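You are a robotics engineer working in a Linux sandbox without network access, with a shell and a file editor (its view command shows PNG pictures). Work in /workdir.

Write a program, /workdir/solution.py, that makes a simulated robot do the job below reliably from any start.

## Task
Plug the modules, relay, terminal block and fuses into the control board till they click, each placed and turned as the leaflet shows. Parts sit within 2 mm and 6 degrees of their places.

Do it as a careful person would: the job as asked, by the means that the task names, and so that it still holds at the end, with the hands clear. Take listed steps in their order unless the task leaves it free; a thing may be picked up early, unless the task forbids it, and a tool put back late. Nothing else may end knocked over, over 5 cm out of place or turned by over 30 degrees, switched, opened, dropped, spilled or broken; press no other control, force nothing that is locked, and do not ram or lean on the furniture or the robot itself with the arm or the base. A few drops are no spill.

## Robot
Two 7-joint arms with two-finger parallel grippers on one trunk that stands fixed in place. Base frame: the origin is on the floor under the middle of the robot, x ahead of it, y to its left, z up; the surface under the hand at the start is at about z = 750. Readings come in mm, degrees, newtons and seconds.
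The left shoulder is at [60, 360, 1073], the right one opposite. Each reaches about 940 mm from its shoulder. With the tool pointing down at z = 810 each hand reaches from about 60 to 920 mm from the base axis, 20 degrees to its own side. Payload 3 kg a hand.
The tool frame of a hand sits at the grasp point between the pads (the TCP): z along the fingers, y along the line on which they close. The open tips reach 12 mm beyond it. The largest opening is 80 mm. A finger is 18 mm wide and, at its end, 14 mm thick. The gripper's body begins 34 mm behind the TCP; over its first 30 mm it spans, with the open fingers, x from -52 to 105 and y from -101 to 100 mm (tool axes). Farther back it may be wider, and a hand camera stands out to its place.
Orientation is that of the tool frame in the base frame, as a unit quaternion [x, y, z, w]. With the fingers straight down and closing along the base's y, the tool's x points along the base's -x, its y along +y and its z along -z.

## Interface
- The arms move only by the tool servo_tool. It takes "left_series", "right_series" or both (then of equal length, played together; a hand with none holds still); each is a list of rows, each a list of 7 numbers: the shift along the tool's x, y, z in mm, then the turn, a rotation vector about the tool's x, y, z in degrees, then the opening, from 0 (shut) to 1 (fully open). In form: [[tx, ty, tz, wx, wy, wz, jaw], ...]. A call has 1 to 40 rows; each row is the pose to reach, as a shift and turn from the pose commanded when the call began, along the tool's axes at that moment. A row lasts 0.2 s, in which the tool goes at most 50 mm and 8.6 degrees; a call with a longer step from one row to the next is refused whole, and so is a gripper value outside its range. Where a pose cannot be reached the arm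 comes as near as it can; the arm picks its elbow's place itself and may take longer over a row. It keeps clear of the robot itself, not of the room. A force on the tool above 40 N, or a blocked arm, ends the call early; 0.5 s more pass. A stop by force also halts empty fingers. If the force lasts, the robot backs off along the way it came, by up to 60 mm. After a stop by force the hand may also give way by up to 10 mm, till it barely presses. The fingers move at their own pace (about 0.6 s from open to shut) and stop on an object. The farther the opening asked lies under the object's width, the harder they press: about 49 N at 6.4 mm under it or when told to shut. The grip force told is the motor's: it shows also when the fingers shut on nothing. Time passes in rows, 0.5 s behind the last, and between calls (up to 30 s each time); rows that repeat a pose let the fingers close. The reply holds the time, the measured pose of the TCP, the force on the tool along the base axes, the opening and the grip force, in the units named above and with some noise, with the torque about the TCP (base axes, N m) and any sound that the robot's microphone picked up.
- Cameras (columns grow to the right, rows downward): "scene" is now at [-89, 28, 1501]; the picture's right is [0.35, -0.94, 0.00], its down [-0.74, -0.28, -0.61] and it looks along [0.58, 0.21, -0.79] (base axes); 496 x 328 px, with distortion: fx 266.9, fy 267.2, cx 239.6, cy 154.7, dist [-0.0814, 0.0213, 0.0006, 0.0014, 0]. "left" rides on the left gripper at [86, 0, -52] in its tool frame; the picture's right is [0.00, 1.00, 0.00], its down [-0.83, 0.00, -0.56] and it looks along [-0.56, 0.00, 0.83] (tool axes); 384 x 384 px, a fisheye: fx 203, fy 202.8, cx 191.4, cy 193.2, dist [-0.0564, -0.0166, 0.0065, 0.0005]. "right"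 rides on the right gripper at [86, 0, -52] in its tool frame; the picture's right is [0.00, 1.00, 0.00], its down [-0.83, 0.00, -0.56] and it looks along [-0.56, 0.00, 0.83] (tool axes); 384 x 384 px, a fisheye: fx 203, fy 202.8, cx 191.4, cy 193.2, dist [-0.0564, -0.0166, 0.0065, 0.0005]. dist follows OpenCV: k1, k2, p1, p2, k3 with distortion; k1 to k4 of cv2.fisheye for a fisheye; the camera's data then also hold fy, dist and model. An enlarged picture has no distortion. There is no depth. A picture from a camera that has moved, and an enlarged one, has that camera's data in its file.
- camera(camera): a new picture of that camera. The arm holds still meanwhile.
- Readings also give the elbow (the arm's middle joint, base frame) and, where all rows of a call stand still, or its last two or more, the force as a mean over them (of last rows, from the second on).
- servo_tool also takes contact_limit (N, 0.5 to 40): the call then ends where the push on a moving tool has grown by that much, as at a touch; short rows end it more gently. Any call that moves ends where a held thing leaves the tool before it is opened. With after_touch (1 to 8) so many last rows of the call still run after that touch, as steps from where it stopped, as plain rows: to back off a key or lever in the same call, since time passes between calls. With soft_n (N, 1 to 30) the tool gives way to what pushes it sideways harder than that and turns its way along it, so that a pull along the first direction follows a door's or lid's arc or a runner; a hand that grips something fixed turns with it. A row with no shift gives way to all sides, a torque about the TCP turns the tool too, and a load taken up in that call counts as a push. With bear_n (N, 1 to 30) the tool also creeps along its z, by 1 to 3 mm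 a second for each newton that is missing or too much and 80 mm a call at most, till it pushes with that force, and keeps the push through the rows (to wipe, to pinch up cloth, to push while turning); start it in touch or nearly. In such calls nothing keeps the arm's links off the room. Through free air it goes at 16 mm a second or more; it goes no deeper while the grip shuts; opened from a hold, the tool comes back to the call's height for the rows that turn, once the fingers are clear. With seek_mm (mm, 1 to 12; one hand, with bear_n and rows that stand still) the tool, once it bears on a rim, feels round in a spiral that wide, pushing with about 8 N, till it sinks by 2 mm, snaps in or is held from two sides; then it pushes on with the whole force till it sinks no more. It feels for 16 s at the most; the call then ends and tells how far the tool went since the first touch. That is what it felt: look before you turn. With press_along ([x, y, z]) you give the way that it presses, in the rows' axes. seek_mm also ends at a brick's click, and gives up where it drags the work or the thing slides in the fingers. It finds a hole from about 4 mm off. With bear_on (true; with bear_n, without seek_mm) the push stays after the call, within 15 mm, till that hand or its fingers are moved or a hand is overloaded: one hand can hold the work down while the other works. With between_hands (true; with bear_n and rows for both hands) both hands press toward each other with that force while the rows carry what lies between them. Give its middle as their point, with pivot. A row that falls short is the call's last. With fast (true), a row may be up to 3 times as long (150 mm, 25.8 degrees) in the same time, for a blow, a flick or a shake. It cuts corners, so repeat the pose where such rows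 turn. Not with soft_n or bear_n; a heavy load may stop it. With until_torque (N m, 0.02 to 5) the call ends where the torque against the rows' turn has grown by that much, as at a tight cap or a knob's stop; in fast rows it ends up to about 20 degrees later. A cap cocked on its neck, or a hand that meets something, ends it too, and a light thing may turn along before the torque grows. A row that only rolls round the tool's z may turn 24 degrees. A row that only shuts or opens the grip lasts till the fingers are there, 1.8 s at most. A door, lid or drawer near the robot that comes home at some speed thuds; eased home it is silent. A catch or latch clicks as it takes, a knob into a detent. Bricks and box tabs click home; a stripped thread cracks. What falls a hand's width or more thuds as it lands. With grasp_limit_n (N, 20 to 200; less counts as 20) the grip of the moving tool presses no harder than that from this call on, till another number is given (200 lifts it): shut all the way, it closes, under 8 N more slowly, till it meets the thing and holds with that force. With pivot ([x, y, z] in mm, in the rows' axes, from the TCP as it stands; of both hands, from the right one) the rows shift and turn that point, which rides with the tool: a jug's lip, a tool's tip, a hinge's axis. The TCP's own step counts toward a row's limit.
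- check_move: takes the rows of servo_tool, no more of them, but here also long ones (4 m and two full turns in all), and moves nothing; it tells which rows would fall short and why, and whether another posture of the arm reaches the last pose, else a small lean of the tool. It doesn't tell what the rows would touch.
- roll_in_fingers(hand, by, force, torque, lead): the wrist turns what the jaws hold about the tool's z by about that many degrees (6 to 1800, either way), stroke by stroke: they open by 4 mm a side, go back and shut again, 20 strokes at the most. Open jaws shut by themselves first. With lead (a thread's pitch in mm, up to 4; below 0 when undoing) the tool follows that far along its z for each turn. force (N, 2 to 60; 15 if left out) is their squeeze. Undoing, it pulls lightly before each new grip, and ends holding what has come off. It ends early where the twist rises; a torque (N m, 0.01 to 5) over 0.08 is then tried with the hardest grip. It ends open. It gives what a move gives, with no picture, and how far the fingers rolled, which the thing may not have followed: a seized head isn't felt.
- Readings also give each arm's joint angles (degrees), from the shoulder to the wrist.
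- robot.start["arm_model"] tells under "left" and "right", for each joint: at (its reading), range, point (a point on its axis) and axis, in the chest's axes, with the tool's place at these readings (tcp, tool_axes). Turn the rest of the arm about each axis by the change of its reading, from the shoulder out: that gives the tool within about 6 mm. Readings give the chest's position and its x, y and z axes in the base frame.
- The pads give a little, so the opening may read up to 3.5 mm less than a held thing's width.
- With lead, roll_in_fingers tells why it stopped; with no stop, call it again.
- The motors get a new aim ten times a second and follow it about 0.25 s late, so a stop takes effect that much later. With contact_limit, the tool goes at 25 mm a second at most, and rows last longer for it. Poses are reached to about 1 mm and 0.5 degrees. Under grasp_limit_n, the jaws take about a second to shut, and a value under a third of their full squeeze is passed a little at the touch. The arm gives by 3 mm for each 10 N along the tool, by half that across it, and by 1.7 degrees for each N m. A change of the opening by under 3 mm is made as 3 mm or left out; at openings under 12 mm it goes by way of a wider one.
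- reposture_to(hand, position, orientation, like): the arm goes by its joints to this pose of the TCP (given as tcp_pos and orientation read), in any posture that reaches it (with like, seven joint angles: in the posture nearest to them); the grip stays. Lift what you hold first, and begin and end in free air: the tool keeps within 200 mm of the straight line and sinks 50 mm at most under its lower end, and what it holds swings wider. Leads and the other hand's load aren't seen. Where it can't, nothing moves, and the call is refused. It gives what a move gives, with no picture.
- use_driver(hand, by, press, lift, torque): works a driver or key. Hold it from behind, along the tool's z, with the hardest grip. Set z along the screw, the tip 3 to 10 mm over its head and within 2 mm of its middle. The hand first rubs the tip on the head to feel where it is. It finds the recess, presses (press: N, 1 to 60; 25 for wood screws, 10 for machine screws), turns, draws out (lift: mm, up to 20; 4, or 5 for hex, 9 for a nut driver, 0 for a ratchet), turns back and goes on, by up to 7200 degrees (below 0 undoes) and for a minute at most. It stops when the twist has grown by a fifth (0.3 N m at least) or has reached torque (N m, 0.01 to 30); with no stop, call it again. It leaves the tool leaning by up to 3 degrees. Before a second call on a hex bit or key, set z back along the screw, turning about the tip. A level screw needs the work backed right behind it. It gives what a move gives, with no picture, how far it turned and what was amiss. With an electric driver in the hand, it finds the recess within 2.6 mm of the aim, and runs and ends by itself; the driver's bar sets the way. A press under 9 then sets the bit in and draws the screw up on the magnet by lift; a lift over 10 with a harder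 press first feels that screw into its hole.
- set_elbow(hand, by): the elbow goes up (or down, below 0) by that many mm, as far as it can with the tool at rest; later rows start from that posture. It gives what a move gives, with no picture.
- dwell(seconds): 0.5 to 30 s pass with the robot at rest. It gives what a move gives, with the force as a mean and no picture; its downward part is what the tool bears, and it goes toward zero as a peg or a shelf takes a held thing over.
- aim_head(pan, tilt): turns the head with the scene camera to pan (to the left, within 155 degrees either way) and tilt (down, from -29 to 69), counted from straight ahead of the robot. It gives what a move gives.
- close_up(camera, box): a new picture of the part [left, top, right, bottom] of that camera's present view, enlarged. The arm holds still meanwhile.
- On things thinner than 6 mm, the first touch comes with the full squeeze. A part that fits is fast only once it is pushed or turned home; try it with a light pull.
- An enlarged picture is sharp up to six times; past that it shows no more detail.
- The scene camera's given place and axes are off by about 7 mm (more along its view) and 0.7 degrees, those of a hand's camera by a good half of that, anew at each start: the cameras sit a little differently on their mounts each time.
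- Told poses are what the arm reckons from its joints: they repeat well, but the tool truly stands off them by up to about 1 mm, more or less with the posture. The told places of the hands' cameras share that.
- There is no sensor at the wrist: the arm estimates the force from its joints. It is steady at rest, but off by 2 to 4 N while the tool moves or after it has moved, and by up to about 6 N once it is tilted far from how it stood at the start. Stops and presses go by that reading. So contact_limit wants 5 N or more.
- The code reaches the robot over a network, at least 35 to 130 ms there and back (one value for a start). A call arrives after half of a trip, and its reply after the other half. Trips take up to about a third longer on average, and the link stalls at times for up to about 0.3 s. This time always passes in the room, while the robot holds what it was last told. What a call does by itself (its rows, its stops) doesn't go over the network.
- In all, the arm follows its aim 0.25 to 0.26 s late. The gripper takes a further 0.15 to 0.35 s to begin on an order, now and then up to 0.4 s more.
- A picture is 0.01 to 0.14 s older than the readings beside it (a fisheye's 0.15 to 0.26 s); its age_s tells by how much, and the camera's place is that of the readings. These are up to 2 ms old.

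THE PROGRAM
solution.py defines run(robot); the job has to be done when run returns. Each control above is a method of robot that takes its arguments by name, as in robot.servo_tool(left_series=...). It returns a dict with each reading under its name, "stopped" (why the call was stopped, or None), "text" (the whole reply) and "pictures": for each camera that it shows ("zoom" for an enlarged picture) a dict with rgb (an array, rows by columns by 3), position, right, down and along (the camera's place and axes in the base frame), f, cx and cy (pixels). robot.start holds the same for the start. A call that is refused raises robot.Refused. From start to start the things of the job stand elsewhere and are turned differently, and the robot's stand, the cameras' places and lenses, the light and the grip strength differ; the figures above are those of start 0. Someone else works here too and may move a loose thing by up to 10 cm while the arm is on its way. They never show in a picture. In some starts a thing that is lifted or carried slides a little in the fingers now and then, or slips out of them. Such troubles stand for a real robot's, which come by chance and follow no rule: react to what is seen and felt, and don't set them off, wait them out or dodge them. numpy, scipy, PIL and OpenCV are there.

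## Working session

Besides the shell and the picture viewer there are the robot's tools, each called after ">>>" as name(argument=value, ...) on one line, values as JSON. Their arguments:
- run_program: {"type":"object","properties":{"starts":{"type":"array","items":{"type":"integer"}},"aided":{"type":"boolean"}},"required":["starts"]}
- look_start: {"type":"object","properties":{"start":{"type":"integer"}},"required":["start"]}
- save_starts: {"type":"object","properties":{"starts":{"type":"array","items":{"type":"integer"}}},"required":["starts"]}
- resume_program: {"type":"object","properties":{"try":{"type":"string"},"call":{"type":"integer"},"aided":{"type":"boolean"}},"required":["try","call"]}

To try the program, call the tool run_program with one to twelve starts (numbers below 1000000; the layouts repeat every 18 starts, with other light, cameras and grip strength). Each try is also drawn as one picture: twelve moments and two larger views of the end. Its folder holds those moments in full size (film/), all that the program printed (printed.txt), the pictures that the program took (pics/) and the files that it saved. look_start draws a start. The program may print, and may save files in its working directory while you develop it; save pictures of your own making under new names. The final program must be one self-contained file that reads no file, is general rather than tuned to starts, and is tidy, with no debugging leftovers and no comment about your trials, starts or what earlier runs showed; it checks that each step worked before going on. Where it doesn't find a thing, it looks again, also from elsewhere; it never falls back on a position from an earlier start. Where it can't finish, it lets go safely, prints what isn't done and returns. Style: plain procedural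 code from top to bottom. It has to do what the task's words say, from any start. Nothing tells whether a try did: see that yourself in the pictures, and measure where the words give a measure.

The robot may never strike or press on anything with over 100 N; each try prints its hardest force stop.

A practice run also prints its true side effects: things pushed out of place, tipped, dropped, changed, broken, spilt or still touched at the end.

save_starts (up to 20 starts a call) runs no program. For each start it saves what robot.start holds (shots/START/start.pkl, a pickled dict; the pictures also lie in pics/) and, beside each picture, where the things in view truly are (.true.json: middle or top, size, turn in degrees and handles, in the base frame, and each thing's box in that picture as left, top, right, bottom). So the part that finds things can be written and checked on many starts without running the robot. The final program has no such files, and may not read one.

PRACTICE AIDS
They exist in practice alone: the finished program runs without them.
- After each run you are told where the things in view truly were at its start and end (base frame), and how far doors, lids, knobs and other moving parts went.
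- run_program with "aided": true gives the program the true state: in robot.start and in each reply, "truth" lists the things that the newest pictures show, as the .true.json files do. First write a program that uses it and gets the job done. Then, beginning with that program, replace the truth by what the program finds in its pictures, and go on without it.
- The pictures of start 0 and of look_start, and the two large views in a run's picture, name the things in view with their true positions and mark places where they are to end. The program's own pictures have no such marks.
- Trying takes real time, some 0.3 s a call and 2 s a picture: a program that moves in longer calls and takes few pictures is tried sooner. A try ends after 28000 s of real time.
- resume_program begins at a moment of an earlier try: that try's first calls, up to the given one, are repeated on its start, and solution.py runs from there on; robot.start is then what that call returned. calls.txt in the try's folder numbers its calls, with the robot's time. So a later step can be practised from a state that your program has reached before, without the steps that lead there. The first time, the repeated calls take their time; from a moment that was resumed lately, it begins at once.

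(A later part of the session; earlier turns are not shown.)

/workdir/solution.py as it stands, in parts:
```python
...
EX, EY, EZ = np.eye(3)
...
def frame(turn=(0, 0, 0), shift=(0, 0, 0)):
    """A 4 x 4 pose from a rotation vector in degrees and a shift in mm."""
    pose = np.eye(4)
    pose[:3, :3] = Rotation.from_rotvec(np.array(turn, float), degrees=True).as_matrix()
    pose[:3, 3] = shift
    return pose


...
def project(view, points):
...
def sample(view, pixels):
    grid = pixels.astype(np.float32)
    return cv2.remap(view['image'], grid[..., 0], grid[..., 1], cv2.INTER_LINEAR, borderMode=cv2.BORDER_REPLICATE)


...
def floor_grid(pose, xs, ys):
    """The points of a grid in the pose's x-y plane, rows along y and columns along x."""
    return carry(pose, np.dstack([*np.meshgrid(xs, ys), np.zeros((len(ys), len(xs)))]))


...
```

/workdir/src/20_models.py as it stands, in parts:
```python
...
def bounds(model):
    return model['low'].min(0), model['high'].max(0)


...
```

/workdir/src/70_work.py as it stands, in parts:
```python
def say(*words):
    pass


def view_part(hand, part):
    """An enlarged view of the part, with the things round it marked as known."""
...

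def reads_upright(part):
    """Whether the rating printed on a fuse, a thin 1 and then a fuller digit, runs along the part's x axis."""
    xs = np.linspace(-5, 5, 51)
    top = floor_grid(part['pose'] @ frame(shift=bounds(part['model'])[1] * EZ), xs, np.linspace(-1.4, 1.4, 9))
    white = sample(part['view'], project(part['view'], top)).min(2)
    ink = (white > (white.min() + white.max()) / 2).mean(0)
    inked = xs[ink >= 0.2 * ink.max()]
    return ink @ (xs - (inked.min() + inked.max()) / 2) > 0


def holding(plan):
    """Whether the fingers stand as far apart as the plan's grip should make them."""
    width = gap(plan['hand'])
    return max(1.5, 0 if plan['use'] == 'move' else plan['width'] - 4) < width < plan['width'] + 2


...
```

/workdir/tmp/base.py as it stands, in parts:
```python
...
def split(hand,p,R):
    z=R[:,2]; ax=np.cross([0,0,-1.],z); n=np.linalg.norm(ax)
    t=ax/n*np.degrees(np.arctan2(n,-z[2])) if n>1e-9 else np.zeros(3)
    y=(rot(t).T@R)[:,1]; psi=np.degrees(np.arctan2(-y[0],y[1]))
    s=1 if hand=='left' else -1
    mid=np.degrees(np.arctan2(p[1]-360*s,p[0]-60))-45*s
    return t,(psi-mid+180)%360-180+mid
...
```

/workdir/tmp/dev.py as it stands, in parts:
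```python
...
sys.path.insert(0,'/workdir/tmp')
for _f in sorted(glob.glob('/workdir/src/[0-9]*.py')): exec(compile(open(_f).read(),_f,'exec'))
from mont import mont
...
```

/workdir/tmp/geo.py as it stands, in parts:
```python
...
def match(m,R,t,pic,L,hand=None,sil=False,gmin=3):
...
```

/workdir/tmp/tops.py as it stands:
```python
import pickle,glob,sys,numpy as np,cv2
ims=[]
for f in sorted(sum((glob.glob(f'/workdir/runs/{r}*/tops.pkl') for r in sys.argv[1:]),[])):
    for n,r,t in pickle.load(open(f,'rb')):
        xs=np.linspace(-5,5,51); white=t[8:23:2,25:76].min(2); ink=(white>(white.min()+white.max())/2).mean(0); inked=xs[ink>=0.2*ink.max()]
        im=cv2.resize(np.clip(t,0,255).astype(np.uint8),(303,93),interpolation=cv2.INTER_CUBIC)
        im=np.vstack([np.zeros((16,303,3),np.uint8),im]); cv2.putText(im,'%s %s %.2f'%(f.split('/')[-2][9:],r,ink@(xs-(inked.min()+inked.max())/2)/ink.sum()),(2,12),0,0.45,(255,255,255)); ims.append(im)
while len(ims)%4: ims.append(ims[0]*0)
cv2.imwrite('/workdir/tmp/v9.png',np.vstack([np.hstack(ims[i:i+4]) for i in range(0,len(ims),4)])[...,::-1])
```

```bash
cd /workdir && python3 - <<'P'
f='src/70_work.py'; s=open(f).read()
old=s[s.index("def reads_upright(part):"):s.index("def holding(plan):")]
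new='''def reads_upright(part):
    """Whether the rating printed on a fuse runs along the part's x axis, with the solid stem of its 1 coming first."""
    xs = np.linspace(-5, 5, 51)
    top = floor_grid(part['pose'] @ frame(shift=bounds(part['model'])[1] * EZ), xs, np.linspace(-1.4, 1.4, 15))
    white = sample(part['view'], project(part['view'], top)).min(2)
    ink = (white >= (white.min() + white.max()) / 2).mean(0)
    middle = xs[ink >= 0.2 * ink.max()][[0, -1]].mean()
    first, second = (np.interp(middle + side * np.array([1.25, 1.4, 1.55]), xs, ink).sum() for side in (-1, 1))
    return first > second


'''
s=s.replace(old,new); open(f,'w').write(s)
P
cat > tmp/final.py <<'P'
import glob,re,ast,builtins
src='\n\n\n'.join(open(f).read().strip('\n') for f in sorted(glob.glob('/workdir/src/[0-9]*.py')))+'\n'
src=src.replace("def say(*words):\n    pass\n\n\n","")
src=''.join(l for l in src.splitlines(True) if not re.match(r"\s*(say\(.*\)|live\['tag'\] = .*)\n",l))
open('/workdir/solution.py','w').write(src)
tree=ast.parse(src)
loads={n.id for n in ast.walk(tree) if isinstance(n,ast.Name) and isinstance(n.ctx,ast.Load)}
top=set()
for n in tree.body:
    names=[n.name] if isinstance(n,ast.FunctionDef) else [m.id for m in ast.walk(n) if isinstance(m,ast.Name) and isinstance(m.ctx,ast.Store)] if isinstance(n,ast.Assign) else [(a.asname or a.name) for a in n.names] if isinstance(n,(ast.Import,ast.ImportFrom)) else []
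    top|=set(names)
    for m in names:
        if m not in loads and m!='run': print('unused',m)
for n in tree.body:
    if isinstance(n,ast.FunctionDef):
        st={m.id for m in ast.walk(n) if isinstance(m,ast.Name) and isinstance(m.ctx,ast.Store)}|{a.arg for a in ast.walk(n) if isinstance(a,ast.arg)}|{m.name for m in ast.walk(n) if isinstance(m,(ast.FunctionDef,ast.ExceptHandler)) and m is not n and m.name}
        ld={m.id for m in ast.walk(n) if isinstance(m,ast.Name) and isinstance(m.ctx,ast.Load)}
        if st-ld-{'_'}: print('unused in',n.name,st-ld-{'_'})
        if ld-st-top-set(dir(builtins)): print('undefined in',n.name,ld-st-top-set(dir(builtins)))
        if st&top: print('shadows in',n.name,st&top)
print('lines',src.count('\n'),'long',[k+1 for k,l in enumerate(src.split('\n')) if len(l)>120],'say' , len(re.findall(r'\bsay\b',src)))
P
python3 tmp/final.py; sed -n 45,140p src/20_models.py; cat src/45_calib.py
```

```text
shadows in misfit_table {'name'}
shadows in block_edges {'run', 'k'}
shadows in make_model {'k', 'blocks'}
shadows in hand_boxes {'gap'}
shadows in driver_blocks {'k'}
shadows in cast {'k'}
shadows in seen_edges {'camera'}
shadows in edge_profiles {'k'}
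shadows in best_peaks {'k'}
shadows in slid {'k'}
shadows in rod {'run'}
shadows in flat_search {'k'}
shadows in wanted {'name'}
shadows in seat_for {'name'}
shadows in spots_in {'name'}
shadows in parts_at {'name'}
shadows in side_grips {'k'}
shadows in free_places {'k'}
shadows in work_on {'name'}
shadows in assemble {'name'}
lines 1885 long [87, 108, 433, 737, 763, 922, 997, 1098, 1143, 1178, 1389, 1402] say 0
                                       for edge in block_edges(block[1], np.array(block[2]) / 2, len(block) > 3, spacing)))
    middles, sizes = (np.array([block[k] for block in blocks], float) for k in (1, 2))
    low, high = middles - sizes / 2, middles + sizes / 2
    return dict(points=np.array(points), runs=np.array(runs), faces=np.array(faces), owner=np.array(owner),
                low=low, high=high, middle=(low.min(0) + high.max(0)) / 2,
                radius=np.linalg.norm(high.max(0) - low.min(0)) / 2,
                stuff=np.array([STUFF[block[0]] for block in blocks]))


def bounds(model):
    return model['low'].min(0), model['high'].max(0)


def hand_boxes(gap, margin=0.0):
    """The fingers, the gripper's body and its camera as boxes in the tool frame."""
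    boxes = [((-21, -104, -100), (21, 104, -34)), ((-52, -16, -88), (-20, 16, -46))]
    for side in (-1, 1):
        for wide, inner, outer, back, front in ((9, 0, 14, -7, 12), (10, 8, 20, -15, -7), (11, 9, 28, -34, -15)):
            ys = sorted((side * (gap / 2 + inner), side * (gap / 2 + outer)))
            boxes.append(((-wide, ys[0], back), (wide, ys[1], front)))
    boxes = np.array(boxes, float)
    return boxes[:, 0] - margin, boxes[:, 1] + margin


def board_blocks():
    """The control board: x to its right, y to its back, z up from the middle of its top face."""
    sockets = [('black', (-46, -22 + y), (40.6, 5.25)) for y in (-7.62, 7.62)]
    for x in (-57, -19, 19, 57):
        sockets += [('red', (x - 6.35, 30), (5.25, 22.8)), ('black', (x + 6.35, 30), (5.25, 22.8))]
    sockets += [('cream', (19, -6), (24.05, 10.05)), ('cream', (19, -36), (24.05, 10.05)),
                ('cream', (51.9, -6), (5.25, 12.65)), ('cream', (64.1, -6), (5.25, 7.55)),
                ('green', (58, -38), (24.45, 12.05))]
    return ([(stuff, (*middle, SOCKET_TOP / 2), (*size, SOCKET_TOP)) for stuff, middle, size in sockets]
            + [('black', (0, 0, -0.8), (170, 110, 1.6)), ('wood', (0, 0, -13.5), (200, 124, 9))])


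def holder_blocks():
    """The loose parts holder, from the middle of its underside."""
    cups = [((-26, 26), (21.2, 14), (14, 7)), ((26, 26), (28.1, 14), (21, 7)), ((-26, -26), (22.6, 7.5), (15.5, 1.5)),
            ((26, -26), (22.6, 7.5), (15.5, 1.5))]
    return ([('steel', (0, 0, 2.4), (96, 104, 4.8))] + [('steel', (*at, 9), (*size, 8.5)) for at, size, _ in cups]
            + [('black', (*at, 13.25), (*hole, 0.1)) for at, _, hole in cups])


def pin_row(x, count, top, along_x=False):
    places = [(x, y) for y in (np.arange(count) - (count - 1) / 2) * PITCH]
    return [('gold', (*place[::-1 if along_x else 1], (top - 6) / 2), (0.64, 0.64, top + 6)) for place in places]


# A part's frame has the board's axes when it is plugged in, and its origin where it then meets its socket.
def processor_blocks():
    return ([('navy', (0, 0, 3.35), (44.8, 18.3, 1.6)), ('steel', (-17, 0, 7.3), (13.6, 11.9, 6.3)),
             ('black', (-23.8, 0, 7.3), (0.2, 9, 3.8)), ('black', (5.1, 0, 4.6), (10, 10, 0.9)),
             ('steel', (16.5, 0, 5.15), (4.5, 5.9, 2))]
            + [('black', (0, y, 1.27), (38.1, 2.54, 2.54)) for y in (-7.62, 7.62)]
            + pin_row(-7.62, 15, 4.95, True) + pin_row(7.62, 15, 4.95, True))


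def driver_blocks(stuff):
    return ([(stuff, (0, 0, 3.35), (15.2, 20.3, 1.6)), (stuff, (0, 2.45, 5.6), (11.2, 13.85, 2.9)),
             ('red', (-6.35, 0, 1.27), (2.54, 20.25, 2.54)), ('black', (6.35, 0, 1.27), (2.54, 20.25, 2.54)),
             ('steel', (0, -7.7, 5.15), (4.6, 4.6, 2), 'disc')]
            + [(stuff, (2.55 * k, 2.45, 11.6), (1, 13.85, 9.05)) for k in range(-2, 3)]
            + pin_row(-6.35, 8, 4.95) + pin_row(6.35, 8, 4.95))


def relay_blocks():
    return ([('orange', (0, 0, 7.75), axis + (18.2, 14.5, 14.5)) for axis in (EX, EY, EZ)]
            + [('black', (-7.1, 0, 15.5), (3, 13.2, 0.1))] + pin_row(-6.1, 4, 0) + pin_row(6.1, 2, 0))


def terminal_blocks():
    ways = np.arange(-3, 4, 2) * PITCH
    return ([('green', (0, 0, 6.2), (20.7, 12.5, 12)), ('green', (0, 0, -3.55), (19.9, 6.75, 7.5))]
            + [('steel', (x, -2.45, 12.2), (3.85, 3.85, 0.2), 'disc') for x in ways]
            + [('black', (x, -6.25, 5.25), (3.4, 0.2, 4.5)) for x in ways])


def fuse_blocks(stuff):
    return ([(stuff, (0, 0, 5.35), (18.5, 4.2, 10.7)), (stuff, (0, 0, 11.6), (19.2, 5.2, 1.8))]
            + [('steel', (x, 0, -3.25), (5.25, 0.65, 6.5)) for x in (-4.65, 4.65)])


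MISFITS = misfit_table()
SOCKET_TOP = 8.45
BOARD_HEIGHT = 17.0
HOLDER = make_model(holder_blocks(), 1.5)
BOARD = make_model(board_blocks(), 1.5)
MODELS = {name: make_model(blocks, 0.7) for name, blocks in {
    'processor': processor_blocks(), 'purple driver': driver_blocks('purple'), 'green driver': driver_blocks('green'),
    'relay': relay_blocks(), 'terminal block': terminal_blocks(), 'red fuse': fuse_blocks('red'),
    'blue fuse': fuse_blocks('blue')}.items()}
# The leaflet's steps: each part with its socket on the board.
STEPS = [('processor', -46, -22), ('purple driver', -57, 30), ('purple driver', -19, 30), ('purple driver', 19, 30),
         ('green driver', 57, 30), ('relay', 58, -6), ('terminal block', 58, -38), ('red fuse', 19, -6),
         ('blue fuse', 19, -36)]
FINGER_LINES = [((8.8, 9.41, -4.3), (8.8, 9.41, 7)), ((8.8, 14.27, -4.3), (8.8, 14.27, 7)),
                ((7.7, 8.12, -5.32), (-7.7, 8.12, -5.32)), ((-8.8, 8.66, -6.32), (-10.2, 14.6, -17.32)),
                ((8.8, 16.28, -6.32), (10.2, 23.0, -18.32)), ((8.8, 8.66, -6.32), (10.2, 14.6, -17.32)),
                ((7.8, 10.5, 10.93), (7.8, 12.5, 10.93)), ((7.8, 2, 10.93), (7.8, 9, 10.93)),
                ((-8.8, 2, -5.32), (-8.8, 7.5, -5.32)), ((8.8, 1.5, -5.32), (8.8, 7.5, -5.32))]


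def finger_model(opening):
    """The lines of both fingers that the hand's own camera sees, in the tool frame."""
    ends = np.concatenate([(np.array(FINGER_LINES) + [0, opening / 2, 0]) * [1, side, 1] for side in (-1, 1)])
    points = np.concatenate([np.linspace(a, b, 14) for a, b in ends])
    runs = np.repeat(unit(ends[:, 1] - ends[:, 0]), 14, axis=0)
    return dict(points=points, runs=runs, faces=np.tile([EX, -EX + 0.1 * EY + 0.1 * EZ], (len(points), 1, 1)),
                owner=np.zeros(len(points), int), low=np.zeros((1, 3)), high=np.zeros((1, 3)),
                stuff=np.array([BACKGROUND]))


def contrast_at(model, pose, view, shifts, blur):
    """For each shift of the pose, the mean contrast across the model's edges."""
    edges = seen_edges(model, pose, view)
    grey = cv2.GaussianBlur(np.log(view['image'].sum(2) + 30), (0, 0), blur)
    slopes = dict(view, image=np.dstack([cv2.Sobel(grey, -1, 1, 0), cv2.Sobel(grey, -1, 0, 1)]) * blur)
    pixels = project(view, carry(pose, model['points'][edges['pick']]) + shifts[:, None])
    across = np.abs((sample(slopes, pixels) * edges['normal']).sum(-1))
    return (np.sqrt(across) * inside(view, pixels)).mean(1)


def fit_fingers(views, opening):
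    """Where the views show the fingers to be, and the share of their edges that agree."""
    model, pose = finger_model(opening), views[0]['tool']
    ahead = unit(pose[:3, 3] - views[0]['pose'][:3, 3])
    axes = np.array([pose[:3, 1], np.cross(ahead, pose[:3, 1]), ahead])
    for spans, blur in (((8, 12, 14), 4.0), ((1.5, 1.5, 3), 1.5)):
        shifts = np.array(list(itertools.product(*(np.linspace(-span, span, 25) for span in spans)))) @ axes
        score = sum(contrast_at(model, pose, view, shifts, blur) for view in views)
        pose = nudged(pose, np.r_[shifts[score.argmax()], 0, 0, 0])
    doubt = np.diag([5.0] * 3 + [0.5] * 3) ** 2
    return align(model, pose, views, (0.8, 0.6, 0.5, 0.3, 0.25), sharp=True, doubt=doubt)[:2]


def calibrate(hand):
    """Finds how the camera truly sits on the hand from its own fingers; tells whether that worked."""
    views = [dict(look(hand, carry(tool(hand), (0, side * (gap(hand) / 2 + 10), -4)), 26), screens=[]) for side in (-1, 1)]
    seen, agreed = fit_fingers(views, gap(hand))
    if agreed > 0.6:
        hands[hand]['fix'] = inverse(hands[hand]['mount']) @ inverse(seen) @ views[0]['pose']
    return agreed > 0.6
```

```bash
cd /workdir && ls && awk 'length>120 {print FILENAME": "FNR": "length": "$0}' src/*.py | grep -v 'say(' | cut -c1-260; cat tmp/final.py
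```

```text
__pycache__
pics
runs
shots
solution.py
src
start0
tmp
src/20_models.py: 24: 122:         costs.append(np.minimum(0.5 * cost + 0.5 * (np.log(total / sum(like)) / light) ** 2, 2.5 if name == 'mat' else 4))
src/20_models.py: 45: 123:                                        for edge in block_edges(block[1], np.array(block[2]) / 2, len(block) > 3, spacing)))
src/35_search.py: 9: 125:     return point + ticks[None, :, None] * across + ticks[:, None, None] * np.cross(unit(offset), across), ticks[1] - ticks[0]
src/43_space.py: 41: 122:     return np.array([rod(shoulder, upper, 62), rod(upper, elbow, 62), rod(elbow - 60 * axes[3], elbow + 60 * axes[3], 64),
src/43_space.py: 67: 125:                      + [solids(pose, model['low'] - (2, 2, 0), model['high'] + (2, 2, 0), 0.3) for model, pose in fixtures()]
src/45_calib.py: 43: 123:     views = [dict(look(hand, carry(tool(hand), (0, side * (gap(hand) / 2 + 10), -4)), 26), screens=[]) for side in (-1, 1)]
src/50_room.py: 69: 122:     """Notes the board, the mat's borders (at the leaflet's foot, left, in front and right) and the leaflet's left end."""
src/55_survey.py: 78: 122:         spots += [dict(power=power, point=at, stuff=stuff, views=[]) for power, at in zip(strength[peaks], places[peaks])]
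src/55_survey.py: 123: 122:         if all(spot['stuff'] != other['stuff'] or np.linalg.norm(spot['point'] - other['point']) > 14 for other in spots):
src/55_survey.py: 159: 122:     for place in ((190, -100, 130, 0, 25), (190, -70, 130, 180, -25), (230, -120, 130, 0, 25), (150, -80, 160, 180, -25)):
src/60_grips.py: 204: 123:         spare = [clearance(solids(frame(shift=share * shift + 3 * EZ) @ part['pose'], *bounds(part['model']), 0), room[1:])
src/60_grips.py: 217: 121:     tilts, leans = (0, -13, 13, -20, 20, -25, 25, -30, 30, -35, 35), (0, -15, 15, -23, -26, -29, -33, 30, 38, 44, 50, 56)
import glob,re,ast,builtins
src='\n\n\n'.join(open(f).read().strip('\n') for f in sorted(glob.glob('/workdir/src/[0-9]*.py')))+'\n'
src=src.replace("def say(*words):\n    pass\n\n\n","")
src=''.join(l for l in src.splitlines(True) if not re.match(r"\s*(say\(.*\)|live\['tag'\] = .*)\n",l))
open('/workdir/solution.py','w').write(src)
tree=ast.parse(src)
loads={n.id for n in ast.walk(tree) if isinstance(n,ast.Name) and isinstance(n.ctx,ast.Load)}
top=set()
for n in tree.body:
    names=[n.name] if isinstance(n,ast.FunctionDef) else [m.id for m in ast.walk(n) if isinstance(m,ast.Name) and isinstance(m.ctx,ast.Store)] if isinstance(n,ast.Assign) else [(a.asname or a.name) for a in n.names] if isinstance(n,(ast.Import,ast.ImportFrom)) else []
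    top|=set(names)
    for m in names:
        if m not in loads and m!='run': print('unused',m)
for n in tree.body:
    if isinstance(n,ast.FunctionDef):
        st={m.id for m in ast.walk(n) if isinstance(m,ast.Name) and isinstance(m.ctx,ast.Store)}|{a.arg for a in ast.walk(n) if isinstance(a,ast.arg)}|{m.name for m in ast.walk(n) if isinstance(m,(ast.FunctionDef,ast.ExceptHandler)) and m is not n and m.name}
        ld={m.id for m in ast.walk(n) if isinstance(m,ast.Name) and isinstance(m.ctx,ast.Load)}
        if st-ld-{'_'}: print('unused in',n.name,st-ld-{'_'})
        if ld-st-top-set(dir(builtins)): print('undefined in',n.name,ld-st-top-set(dir(builtins)))
        if st&top: print('shadows in',n.name,st&top)
print('lines',src.count('\n'),'long',[k+1 for k,l in enumerate(src.split('\n')) if len(l)>120],'say' , len(re.findall(r'\bsay\b',src)))
```

```bash
cd /workdir && cp -r src tmp/src_ctx12a && python3 tmp/final.py; sed -n 1,420p solution.py
```

```text
shadows in misfit_table {'name'}
shadows in block_edges {'k', 'run'}
shadows in make_model {'k', 'blocks'}
shadows in hand_boxes {'gap'}
shadows in driver_blocks {'k'}
shadows in cast {'k'}
shadows in seen_edges {'camera'}
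shadows in edge_profiles {'k'}
shadows in best_peaks {'k'}
shadows in slid {'k'}
shadows in rod {'run'}
shadows in flat_search {'k'}
shadows in wanted {'name'}
shadows in seat_for {'name'}
shadows in spots_in {'name'}
shadows in parts_at {'name'}
shadows in side_grips {'k'}
shadows in free_places {'k'}
shadows in work_on {'name'}
shadows in assemble {'name'}
lines 1885 long [87, 108, 433, 737, 763, 922, 997, 1098, 1143, 1178, 1389, 1402] say 0
import itertools

import cv2
import numpy as np
from scipy.spatial.transform import Rotation

EX, EY, EZ = np.eye(3)


def unit(v):
    return v / np.linalg.norm(v, axis=-1, keepdims=True)


def frame(turn=(0, 0, 0), shift=(0, 0, 0)):
    """A 4 x 4 pose from a rotation vector in degrees and a shift in mm."""
    pose = np.eye(4)
    pose[:3, :3] = Rotation.from_rotvec(np.array(turn, float), degrees=True).as_matrix()
    pose[:3, 3] = shift
    return pose


def posed(axes, place):
    """A pose from its x, y and z axes and its origin."""
    return frame(Rotation.from_matrix(np.array(axes, float).T).as_rotvec(degrees=True), place)


def turn_of(pose):
    return Rotation.from_matrix(pose[:3, :3]).as_rotvec(degrees=True)


def inverse(pose):
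    return np.linalg.inv(pose)


def carry(pose, points):
    return np.asarray(points, float) @ pose[:3, :3].T + pose[:3, 3]


def nudged(pose, step):
    """The pose shifted by step[:3] and turned about its own origin by step[3:], both in outer axes."""
    new = frame(step[3:]) @ pose
    new[:3, 3] = pose[:3, 3] + step[:3]
    return new


def backed(pose, mm):
    return pose @ frame(shift=(0, 0, -mm))


def raised(pose, mm):
    return frame(shift=(0, 0, mm)) @ pose


def apart(a, b):
    """The step that nudges pose b into pose a."""
    return np.r_[a[:3, 3] - b[:3, 3], turn_of(a @ inverse(b))]


def close(a, b, mm, degrees):
    step = apart(a, b)
    return np.linalg.norm(step[:3]) < mm and np.linalg.norm(step[3:]) < degrees


# Each stuff's red, green and blue when the mat is in balance, and how far its hue, saturation and log brightness stray.
COLOURS = {
    'mat': (66, 89, 109, 0.010, 0.025, 0.60), 'black': (44, 41, 38, 0.020, 0.030, 0.45),
    'steel': (165, 158, 145, 0.015, 0.025, 0.45), 'cream': (186, 172, 140, 0.012, 0.022, 0.45),
    'wood': (169, 138, 90, 0.015, 0.030, 0.50), 'gold': (155, 124, 62, 0.015, 0.070, 0.55),
    'red': (150, 42, 36, 0.040, 0.130, 0.60), 'orange': (195, 112, 44, 0.016, 0.060, 0.60),
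    'green': (50, 128, 62, 0.030, 0.080, 0.65), 'purple': (85, 47, 116, 0.025, 0.065, 0.70),
    'blue': (52, 93, 170, 0.012, 0.070, 0.55), 'navy': (55, 80, 130, 0.012, 0.065, 0.50),
}
STUFF = {name: k for k, name in enumerate(COLOURS)}
BACKGROUND = STUFF['mat']
PITCH = 2.54


def misfit_table():
    """For every colour, in steps of 4, how badly it suits each stuff, from 0 to 4."""
    colours = np.stack(np.meshgrid(*[np.arange(3, 257, 4.0)] * 3, indexing='ij'), -1)
    total, white, costs = colours.sum(-1), np.array([0.345, 0.336, 0.319]), []
    for name, (*like, hue, saturation, light) in COLOURS.items():
        tint = np.array(like) / sum(like) - white
        off = colours / total[..., None] - white - tint
        along = off @ unit(tint)
        cost = ((off ** 2).sum(-1) - along ** 2) / (hue + 2 / total) ** 2 + along ** 2 / (saturation + 3 / total) ** 2
        costs.append(np.minimum(0.5 * cost + 0.5 * (np.log(total / sum(like)) / light) ** 2, 2.5 if name == 'mat' else 4))
    return np.stack(costs, -1).astype(np.float32)


def block_edges(middle, half, disc, spacing):
    """Points along a block's edges, each with the edge's direction and the normals of its two faces."""
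    if disc:
        for angle in np.arange(0, 2 * np.pi, spacing / half[0]):
            out = np.array([np.cos(angle), np.sin(angle), 0])
            yield middle + out * half[0] + EZ * half[2], np.cross(EZ, out), (EZ, EZ + out)
        return
    for k, si, sj in itertools.product(range(3), (-1, 1), (-1, 1)):
        run, a, b = np.eye(3)[k], si * np.eye(3)[k - 1], sj * np.eye(3)[k - 2]
        count = int(2 * half[k] / spacing)
        for t in (2 * np.arange(count) + 1 - count) / max(count, 1):
            yield middle + (a + b + run * t) * half, run, (a, b)


def make_model(blocks, spacing):
    """A model from blocks (stuff, middle, size and maybe 'disc'), with points along the blocks' edges."""
    owner, points, runs, faces = zip(*((n, *edge) for n, block in enumerate(blocks)
                                       for edge in block_edges(block[1], np.array(block[2]) / 2, len(block) > 3, spacing)))
    middles, sizes = (np.array([block[k] for block in blocks], float) for k in (1, 2))
    low, high = middles - sizes / 2, middles + sizes / 2
    return dict(points=np.array(points), runs=np.array(runs), faces=np.array(faces), owner=np.array(owner),
                low=low, high=high, middle=(low.min(0) + high.max(0)) / 2,
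                radius=np.linalg.norm(high.max(0) - low.min(0)) / 2,
                stuff=np.array([STUFF[block[0]] for block in blocks]))


def bounds(model):
    return model['low'].min(0), model['high'].max(0)


def hand_boxes(gap, margin=0.0):
    """The fingers, the gripper's body and its camera as boxes in the tool frame."""
    boxes = [((-21, -104, -100), (21, 104, -34)), ((-52, -16, -88), (-20, 16, -46))]
    for side in (-1, 1):
        for wide, inner, outer, back, front in ((9, 0, 14, -7, 12), (10, 8, 20, -15, -7), (11, 9, 28, -34, -15)):
            ys = sorted((side * (gap / 2 + inner), side * (gap / 2 + outer)))
            boxes.append(((-wide, ys[0], back), (wide, ys[1], front)))
    boxes = np.array(boxes, float)
    return boxes[:, 0] - margin, boxes[:, 1] + margin


def board_blocks():
    """The control board: x to its right, y to its back, z up from the middle of its top face."""
    sockets = [('black', (-46, -22 + y), (40.6, 5.25)) for y in (-7.62, 7.62)]
    for x in (-57, -19, 19, 57):
        sockets += [('red', (x - 6.35, 30), (5.25, 22.8)), ('black', (x + 6.35, 30), (5.25, 22.8))]
    sockets += [('cream', (19, -6), (24.05, 10.05)), ('cream', (19, -36), (24.05, 10.05)),
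                ('cream', (51.9, -6), (5.25, 12.65)), ('cream', (64.1, -6), (5.25, 7.55)),
                ('green', (58, -38), (24.45, 12.05))]
    return ([(stuff, (*middle, SOCKET_TOP / 2), (*size, SOCKET_TOP)) for stuff, middle, size in sockets]
            + [('black', (0, 0, -0.8), (170, 110, 1.6)), ('wood', (0, 0, -13.5), (200, 124, 9))])


def holder_blocks():
    """The loose parts holder, from the middle of its underside."""
    cups = [((-26, 26), (21.2, 14), (14, 7)), ((26, 26), (28.1, 14), (21, 7)), ((-26, -26), (22.6, 7.5), (15.5, 1.5)),
            ((26, -26), (22.6, 7.5), (15.5, 1.5))]
    return ([('steel', (0, 0, 2.4), (96, 104, 4.8))] + [('steel', (*at, 9), (*size, 8.5)) for at, size, _ in cups]
            + [('black', (*at, 13.25), (*hole, 0.1)) for at, _, hole in cups])


def pin_row(x, count, top, along_x=False):
    places = [(x, y) for y in (np.arange(count) - (count - 1) / 2) * PITCH]
    return [('gold', (*place[::-1 if along_x else 1], (top - 6) / 2), (0.64, 0.64, top + 6)) for place in places]


# A part's frame has the board's axes when it is plugged in, and its origin where it then meets its socket.
def processor_blocks():
    return ([('navy', (0, 0, 3.35), (44.8, 18.3, 1.6)), ('steel', (-17, 0, 7.3), (13.6, 11.9, 6.3)),
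             ('black', (-23.8, 0, 7.3), (0.2, 9, 3.8)), ('black', (5.1, 0, 4.6), (10, 10, 0.9)),
             ('steel', (16.5, 0, 5.15), (4.5, 5.9, 2))]
            + [('black', (0, y, 1.27), (38.1, 2.54, 2.54)) for y in (-7.62, 7.62)]
            + pin_row(-7.62, 15, 4.95, True) + pin_row(7.62, 15, 4.95, True))


def driver_blocks(stuff):
    return ([(stuff, (0, 0, 3.35), (15.2, 20.3, 1.6)), (stuff, (0, 2.45, 5.6), (11.2, 13.85, 2.9)),
             ('red', (-6.35, 0, 1.27), (2.54, 20.25, 2.54)), ('black', (6.35, 0, 1.27), (2.54, 20.25, 2.54)),
             ('steel', (0, -7.7, 5.15), (4.6, 4.6, 2), 'disc')]
            + [(stuff, (2.55 * k, 2.45, 11.6), (1, 13.85, 9.05)) for k in range(-2, 3)]
            + pin_row(-6.35, 8, 4.95) + pin_row(6.35, 8, 4.95))


def relay_blocks():
    return ([('orange', (0, 0, 7.75), axis + (18.2, 14.5, 14.5)) for axis in (EX, EY, EZ)]
            + [('black', (-7.1, 0, 15.5), (3, 13.2, 0.1))] + pin_row(-6.1, 4, 0) + pin_row(6.1, 2, 0))


def terminal_blocks():
    ways = np.arange(-3, 4, 2) * PITCH
    return ([('green', (0, 0, 6.2), (20.7, 12.5, 12)), ('green', (0, 0, -3.55), (19.9, 6.75, 7.5))]
            + [('steel', (x, -2.45, 12.2), (3.85, 3.85, 0.2), 'disc') for x in ways]
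            + [('black', (x, -6.25, 5.25), (3.4, 0.2, 4.5)) for x in ways])


def fuse_blocks(stuff):
    return ([(stuff, (0, 0, 5.35), (18.5, 4.2, 10.7)), (stuff, (0, 0, 11.6), (19.2, 5.2, 1.8))]
            + [('steel', (x, 0, -3.25), (5.25, 0.65, 6.5)) for x in (-4.65, 4.65)])


MISFITS = misfit_table()
SOCKET_TOP = 8.45
BOARD_HEIGHT = 17.0
HOLDER = make_model(holder_blocks(), 1.5)
BOARD = make_model(board_blocks(), 1.5)
MODELS = {name: make_model(blocks, 0.7) for name, blocks in {
    'processor': processor_blocks(), 'purple driver': driver_blocks('purple'), 'green driver': driver_blocks('green'),
    'relay': relay_blocks(), 'terminal block': terminal_blocks(), 'red fuse': fuse_blocks('red'),
    'blue fuse': fuse_blocks('blue')}.items()}
# The leaflet's steps: each part with its socket on the board.
STEPS = [('processor', -46, -22), ('purple driver', -57, 30), ('purple driver', -19, 30), ('purple driver', 19, 30),
         ('green driver', 57, 30), ('relay', 58, -6), ('terminal block', 58, -38), ('red fuse', 19, -6),
         ('blue fuse', 19, -36)]


INNER_WEIGHT = 0.3


def project(view, points):
    local = carry(view['inward'], points)
    if 'dist' not in view:
        return local[..., :2] / np.maximum(local[..., 2:], 1.0) * view['f'] + view['centre']
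    off = np.linalg.norm(local[..., :2], axis=-1, keepdims=True) + 1e-9
    angle = np.arctan2(off, local[..., 2:])
    return local[..., :2] / off * angle * np.polyval([*view['dist'][::-1], 1], angle ** 2) * view['f'] + view['centre']


def rays(view, pixels):
    flat = (np.asarray(pixels, float) - view['centre']) / view['f']
    return unit(np.concatenate([flat, np.ones(flat.shape[:-1] + (1,))], -1) @ view['pose'][:3, :3].T)


def placed(view, pose):
    return dict(view, pose=pose, inward=inverse(pose))


def cast(eye, ways, low, high):
    """Distance along each ray to each axis-parallel box, infinite where it misses."""
    slow = (1 / np.where(np.abs(ways) < 1e-7, 1e-7, ways)).astype(np.float32)
    near, far = np.float32(0), np.float32(np.inf)
    for k in range(3):
        a = slow[:, k, None] * (low[:, k] - eye[k]).astype(np.float32)
        b = slow[:, k, None] * (high[:, k] - eye[k]).astype(np.float32)
        near, far = np.maximum(near, np.minimum(a, b)), np.minimum(far, np.maximum(a, b))
    return np.where(far > near, near, np.inf)


def screen_distance(view, ways):
    """How far each ray gets before it meets something known to stand in the view."""
    reach = np.full(len(ways), np.inf)
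    for pose, low, high in view['screens']:
        eye = carry(inverse(pose), view['pose'][:3, 3])
        reach = np.minimum(reach, cast(eye, ways @ pose[:3, :3], low, high).min(1))
    return reach


def stuff_along(model, pose, view, ways):
    """The model's stuff that each ray meets first, or BACKGROUND, and the distance to it."""
    eye = carry(inverse(pose), view['pose'][:3, 3])
    reach = cast(eye, ways @ pose[:3, :3], model['low'], model['high'])
    first = reach.min(1)
    return np.where(np.isfinite(first), model['stuff'][reach.argmin(1)], BACKGROUND), first


def misfit(colours, stuff):
    index = np.clip(colours / 4, 0, 63).astype(int)
    return MISFITS[index[..., 0], index[..., 1], index[..., 2], stuff]


def sample(view, pixels):
    grid = pixels.astype(np.float32)
    return cv2.remap(view['image'], grid[..., 0], grid[..., 1], cv2.INTER_LINEAR, borderMode=cv2.BORDER_REPLICATE)


def inside(view, pixels, margin=3):
    return ((pixels > margin) & (pixels < np.array(view['image'].shape[1::-1]) - 1 - margin)).all(-1)


def seen_edges(model, pose, view):
    """The model's edge points that the view should show: pixel, outward normal, stuff on both sides, and
    how each moves along its normal when the pose is nudged."""
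    camera = view['pose'][:3, 3]
    eye = carry(inverse(pose), camera)
    toward = eye - model['points']
    facing = (np.einsum('nk,nfk->nf', toward, model['faces']) > 0).sum(1)
    world = carry(pose, model['points'])
    pixels = project(view, world)
    pick = np.nonzero((facing > 0) & inside(view, pixels))[0]
    length = np.linalg.norm(toward[pick], axis=1)
    reach = cast(eye, -toward[pick] / length[:, None], model['low'], model['high'])
    reach[np.arange(len(pick)), model['owner'][pick]] = np.inf
    clear = np.minimum(reach.min(1, initial=np.inf), screen_distance(view, unit(world[pick] - camera)))
    pick = pick[clear > length - 0.1]
    world, pixels = world[pick], pixels[pick]
    along = unit(project(view, world + 0.1 * model['runs'][pick] @ pose[:3, :3].T) - pixels + 1e-9)
    normal = along[:, ::-1] * [1, -1]
    outward = project(view, world + 0.1 * model['faces'][pick].sum(1) @ pose[:3, :3].T) - pixels
    normal *= np.where((outward * normal).sum(1) < 0, -1, 1)[:, None]
    slope = np.stack([((project(view, world + 0.1 * e) - pixels) * normal).sum(1) * 10 for e in (EX, EY, EZ)], 1)
    own = model['stuff'][model['owner'][pick]]
    beyond = stuff_along(model, pose, view, rays(view, pixels + 1.5 * normal))[0]
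    outline = facing[pick] == 1
    return dict(pick=pick, pixels=pixels, normal=normal, own=own, beyond=np.where(outline, beyond, own),
                outline=outline, slope=np.c_[slope, np.radians(np.cross(world - pose[:3, 3], slope))])


def edge_profiles(view, edges, steps):
    tangent = edges['normal'][:, ::-1] * [1, -1]
    line = edges['pixels'][:, None] + edges['normal'][:, None] * steps[:, None]
    return sum(sample(view, line + k * tangent[:, None]) for k in (-1.5, 0, 1.5)) / 3


def border_strength(view, edges, steps):
    """Along each edge point's normal, how much each place looks like the border between its two stuffs (0 to 1)."""
    colours = edge_profiles(view, edges, steps)
    lean = np.clip(misfit(colours, edges['beyond'][:, None]) - misfit(colours, edges['own'][:, None]), -1.5, 1.5)
    kernel = np.array([[1, 1, 1, 0, -1, -1, -1]], np.float32) / 9
    return np.maximum(cv2.filter2D(lean.astype(np.float32), -1, kernel, borderType=cv2.BORDER_REPLICATE), 0)


def best_peaks(strength, steps, reach):
    """For each row the offset and height of its best peak, near ones preferred."""
    middle = strength[:, 1:-1]
    peaks = (middle >= strength[:, 2:]) & (middle > strength[:, :-2]) & (np.abs(steps[1:-1]) <= reach)
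    peaks &= (strength[:, 2:] > 0) & (strength[:, :-2] > 0)
    worth = np.where(peaks, np.sqrt(middle) * np.exp(-0.5 * (steps[1:-1] / reach) ** 2), 0)
    rows, k = np.arange(len(worth)), worth.argmax(1) + 1
    a, b, c = strength[rows, k - 1], strength[rows, k], strength[rows, k + 1]
    offset = steps[k] + (steps[1] - steps[0]) * np.clip(0.5 * (a - c) / np.minimum(a - 2 * b + c, -1e-6), -1, 1)
    return offset, np.where(worth.max(1) > 0, b, 0)


def edge_offsets(model, pose, view, reach, sharp):
    """Finds the model's edges within reach (mm) of where the pose puts them: by colour, or by contrast if sharp.
    Gives the edges, their offsets in pixels, their weights and the reach in pixels."""
    edges = seen_edges(model, pose, view)
    usable = ((edges['own'] != edges['beyond']) | sharp) & ((edges['own'] != STUFF['gold']) | (reach < PITCH / 3))
    edges = {key: value[usable] for key, value in edges.items()}
    reach = max(reach * view['f'] / np.linalg.norm(pose[:3, 3] - view['pose'][:3, 3]), 1.5)
    if not len(edges['pick']):
        return edges, np.zeros(0), np.zeros(0), reach
    if sharp:
        steps = np.arange(-reach - 2, reach + 2.1, 0.5)
        colours = edge_profiles(view, edges, steps)
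        contrast = np.linalg.norm(colours[:, 2:] - colours[:, :-2], axis=2)
        rise = cv2.filter2D(misfit(colours, edges['own'][:, None]), -1, np.array([[-1, -1, -1, 0, 1, 1, 1]]) / 3)
        contrast[(rise[:, 1:-1] < -0.4) & (edges['own'] != edges['beyond'])[:, None]] = 0
        offset, height = best_peaks(contrast, steps[1:-1], reach)
        weight = np.clip((height - 3) / 12, 0, 1) * np.where(edges['outline'], 1, INNER_WEIGHT)
    else:
        stride = max(reach / 10, 0.7)
        steps = np.arange(-reach - 4 * stride, reach + 4.1 * stride, stride)
        offset, weight = best_peaks(border_strength(view, edges, steps), steps, reach)
    return edges, offset, weight, reach


def align(model, pose, views, reaches, sharp=False, doubt=None, prior=None):
    """Moves the pose till the model's edges lie on those of the views. doubt is the 6 x 6 covariance of the prior
    pose. Gives the pose, the share of edges that agree and the information that the views hold about the pose."""
    stiff = np.linalg.inv(np.diag([20.0] * 3 + [30.0] * 3) ** 2 if doubt is None else doubt)
    prior = pose if prior is None else prior
    agreed, known = 0.0, np.zeros((6, 6))
    for reach in reaches:
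        found = [edge_offsets(model, pose, view, reach, sharp) for view in views]
        slope = np.concatenate([f[0]['slope'] / f[3] for f in found])
        offset = np.concatenate([f[1] / f[3] for f in found])
        weight = np.concatenate([f[2] for f in found])
        if weight.sum() < 5:
            return pose, 0.0, np.zeros((6, 6))
        step = np.zeros(6)
        for width in (1.0, 0.6, 0.4, 0.3, 0.25):
            trust = weight / (1 + ((offset - slope @ step) / width) ** 2) ** 2
            known = slope.T * trust @ slope
            step = np.linalg.solve(known + stiff, slope.T @ (trust * offset) + stiff @ apart(prior, pose))
        pose = nudged(pose, step)
        counted = np.concatenate([(f[0]['own'] != f[0]['beyond']) | (f[0]['own'] == BACKGROUND) for f in found])
        agreed = ((weight > 0.2) & (np.abs(offset - slope @ step) < 0.5))[counted].sum() / max(counted.sum(), 1)
    return pose, agreed, known


def edge_candidates(model, pose, view, reach):
    """For each edge point that the view should show: how it moves when the pose is nudged, and the offsets (mm) and
    weights of the likeliest edges in the picture within reach of it."""
    edges = seen_edges(model, pose, view)
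    edges = {key: value[edges['own'] != STUFF['gold']] for key, value in edges.items()}
    if not len(edges['pick']):
        return np.zeros((3, 0, 6))
    scale = view['f'] / np.linalg.norm(pose[:3, 3] - view['pose'][:3, 3])
    steps = np.arange(-reach * scale - 3, reach * scale + 3, 0.5)
    colours = edge_profiles(view, edges, steps)
    contrast = np.linalg.norm(colours[:, 7:-3] - colours[:, 3:-7], axis=2)
    suits = np.exp(-misfit(colours, edges['own'][:, None]) / 2)
    inner, outer = suits[:, :-10], suits[:, 10:]
    apt = np.where((edges['own'] == edges['beyond'])[:, None], np.minimum(inner, outer), inner * (1.2 - outer))
    weight = np.clip((contrast - 4) / 14, 0, 1) * (0.25 + np.minimum(1.5 * apt, 0.75))
    weight *= contrast >= cv2.dilate(contrast, np.ones((1, 7)))
    best = np.argsort(-weight, axis=1)[:, :6]
    return edges['slope'] / scale, steps[5:-5][best] / scale, np.take_along_axis(weight, best, 1)


def hunt(model, pose, view, doubt, prior):
    """Aligns the model from many starts round the pose at once, each as far off as the doubt allows, and gives the
    pose in which most edges agree."""
    slope, offsets, weights = (column.astype(np.float32) for column in edge_candidates(model, pose, view, 3.5))
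    stiff, wish = np.linalg.inv(doubt) * 0.25, apart(prior, pose)
    steps = np.random.default_rng(0).multivariate_normal(np.zeros(6), doubt, 160) * np.linspace(0, 1.2, 160)[:, None]
    products = (slope[:, :, None] * slope[:, None]).reshape(-1, 36)
    for width in (0.5, 0.5, 0.4, 0.4, 0.3, 0.3, 0.2, 0.2, 0.15, 0.15):
        misses = offsets - (steps.astype(np.float32) @ slope.T)[..., None]
        pulls = weights / (1 + (misses / width) ** 2) ** 2
        total = pulls.sum(2) + 0.3
        known = ((1 - 0.3 / total) @ products).reshape(-1, 6, 6) + stiff
        push = ((pulls * misses).sum(2) / total) @ slope + (wish - steps) @ stiff
        steps += 1.5 * np.linalg.solve(known, push[..., None])[..., 0]
    score = pulls.max(2).sum(1) - 4 * ((wish - steps) @ stiff * (wish - steps)).sum(1)
    return nudged(pose, steps[score.argmax()])


def agreement(model, pose, view):
    """The share of the model's edges that the view bears out."""
    _, offsets, weights = edge_candidates(model, pose, view, 0.6)
    return (weights / (1 + (offsets / 0.3) ** 2) ** 2).max(1).sum() / (len(weights) + 10)


def tracked(model, pose, view, doubt=np.diag([2, 2, 2, 6, 6, 6]) ** 2):
    """The pose within the doubt of the given one that the view's edges bear out best."""
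    found = pose
    for _ in range(3):
        last, found = found, hunt(model, found, view, doubt, pose)
        if close(found, last, 0.6, 2):
```

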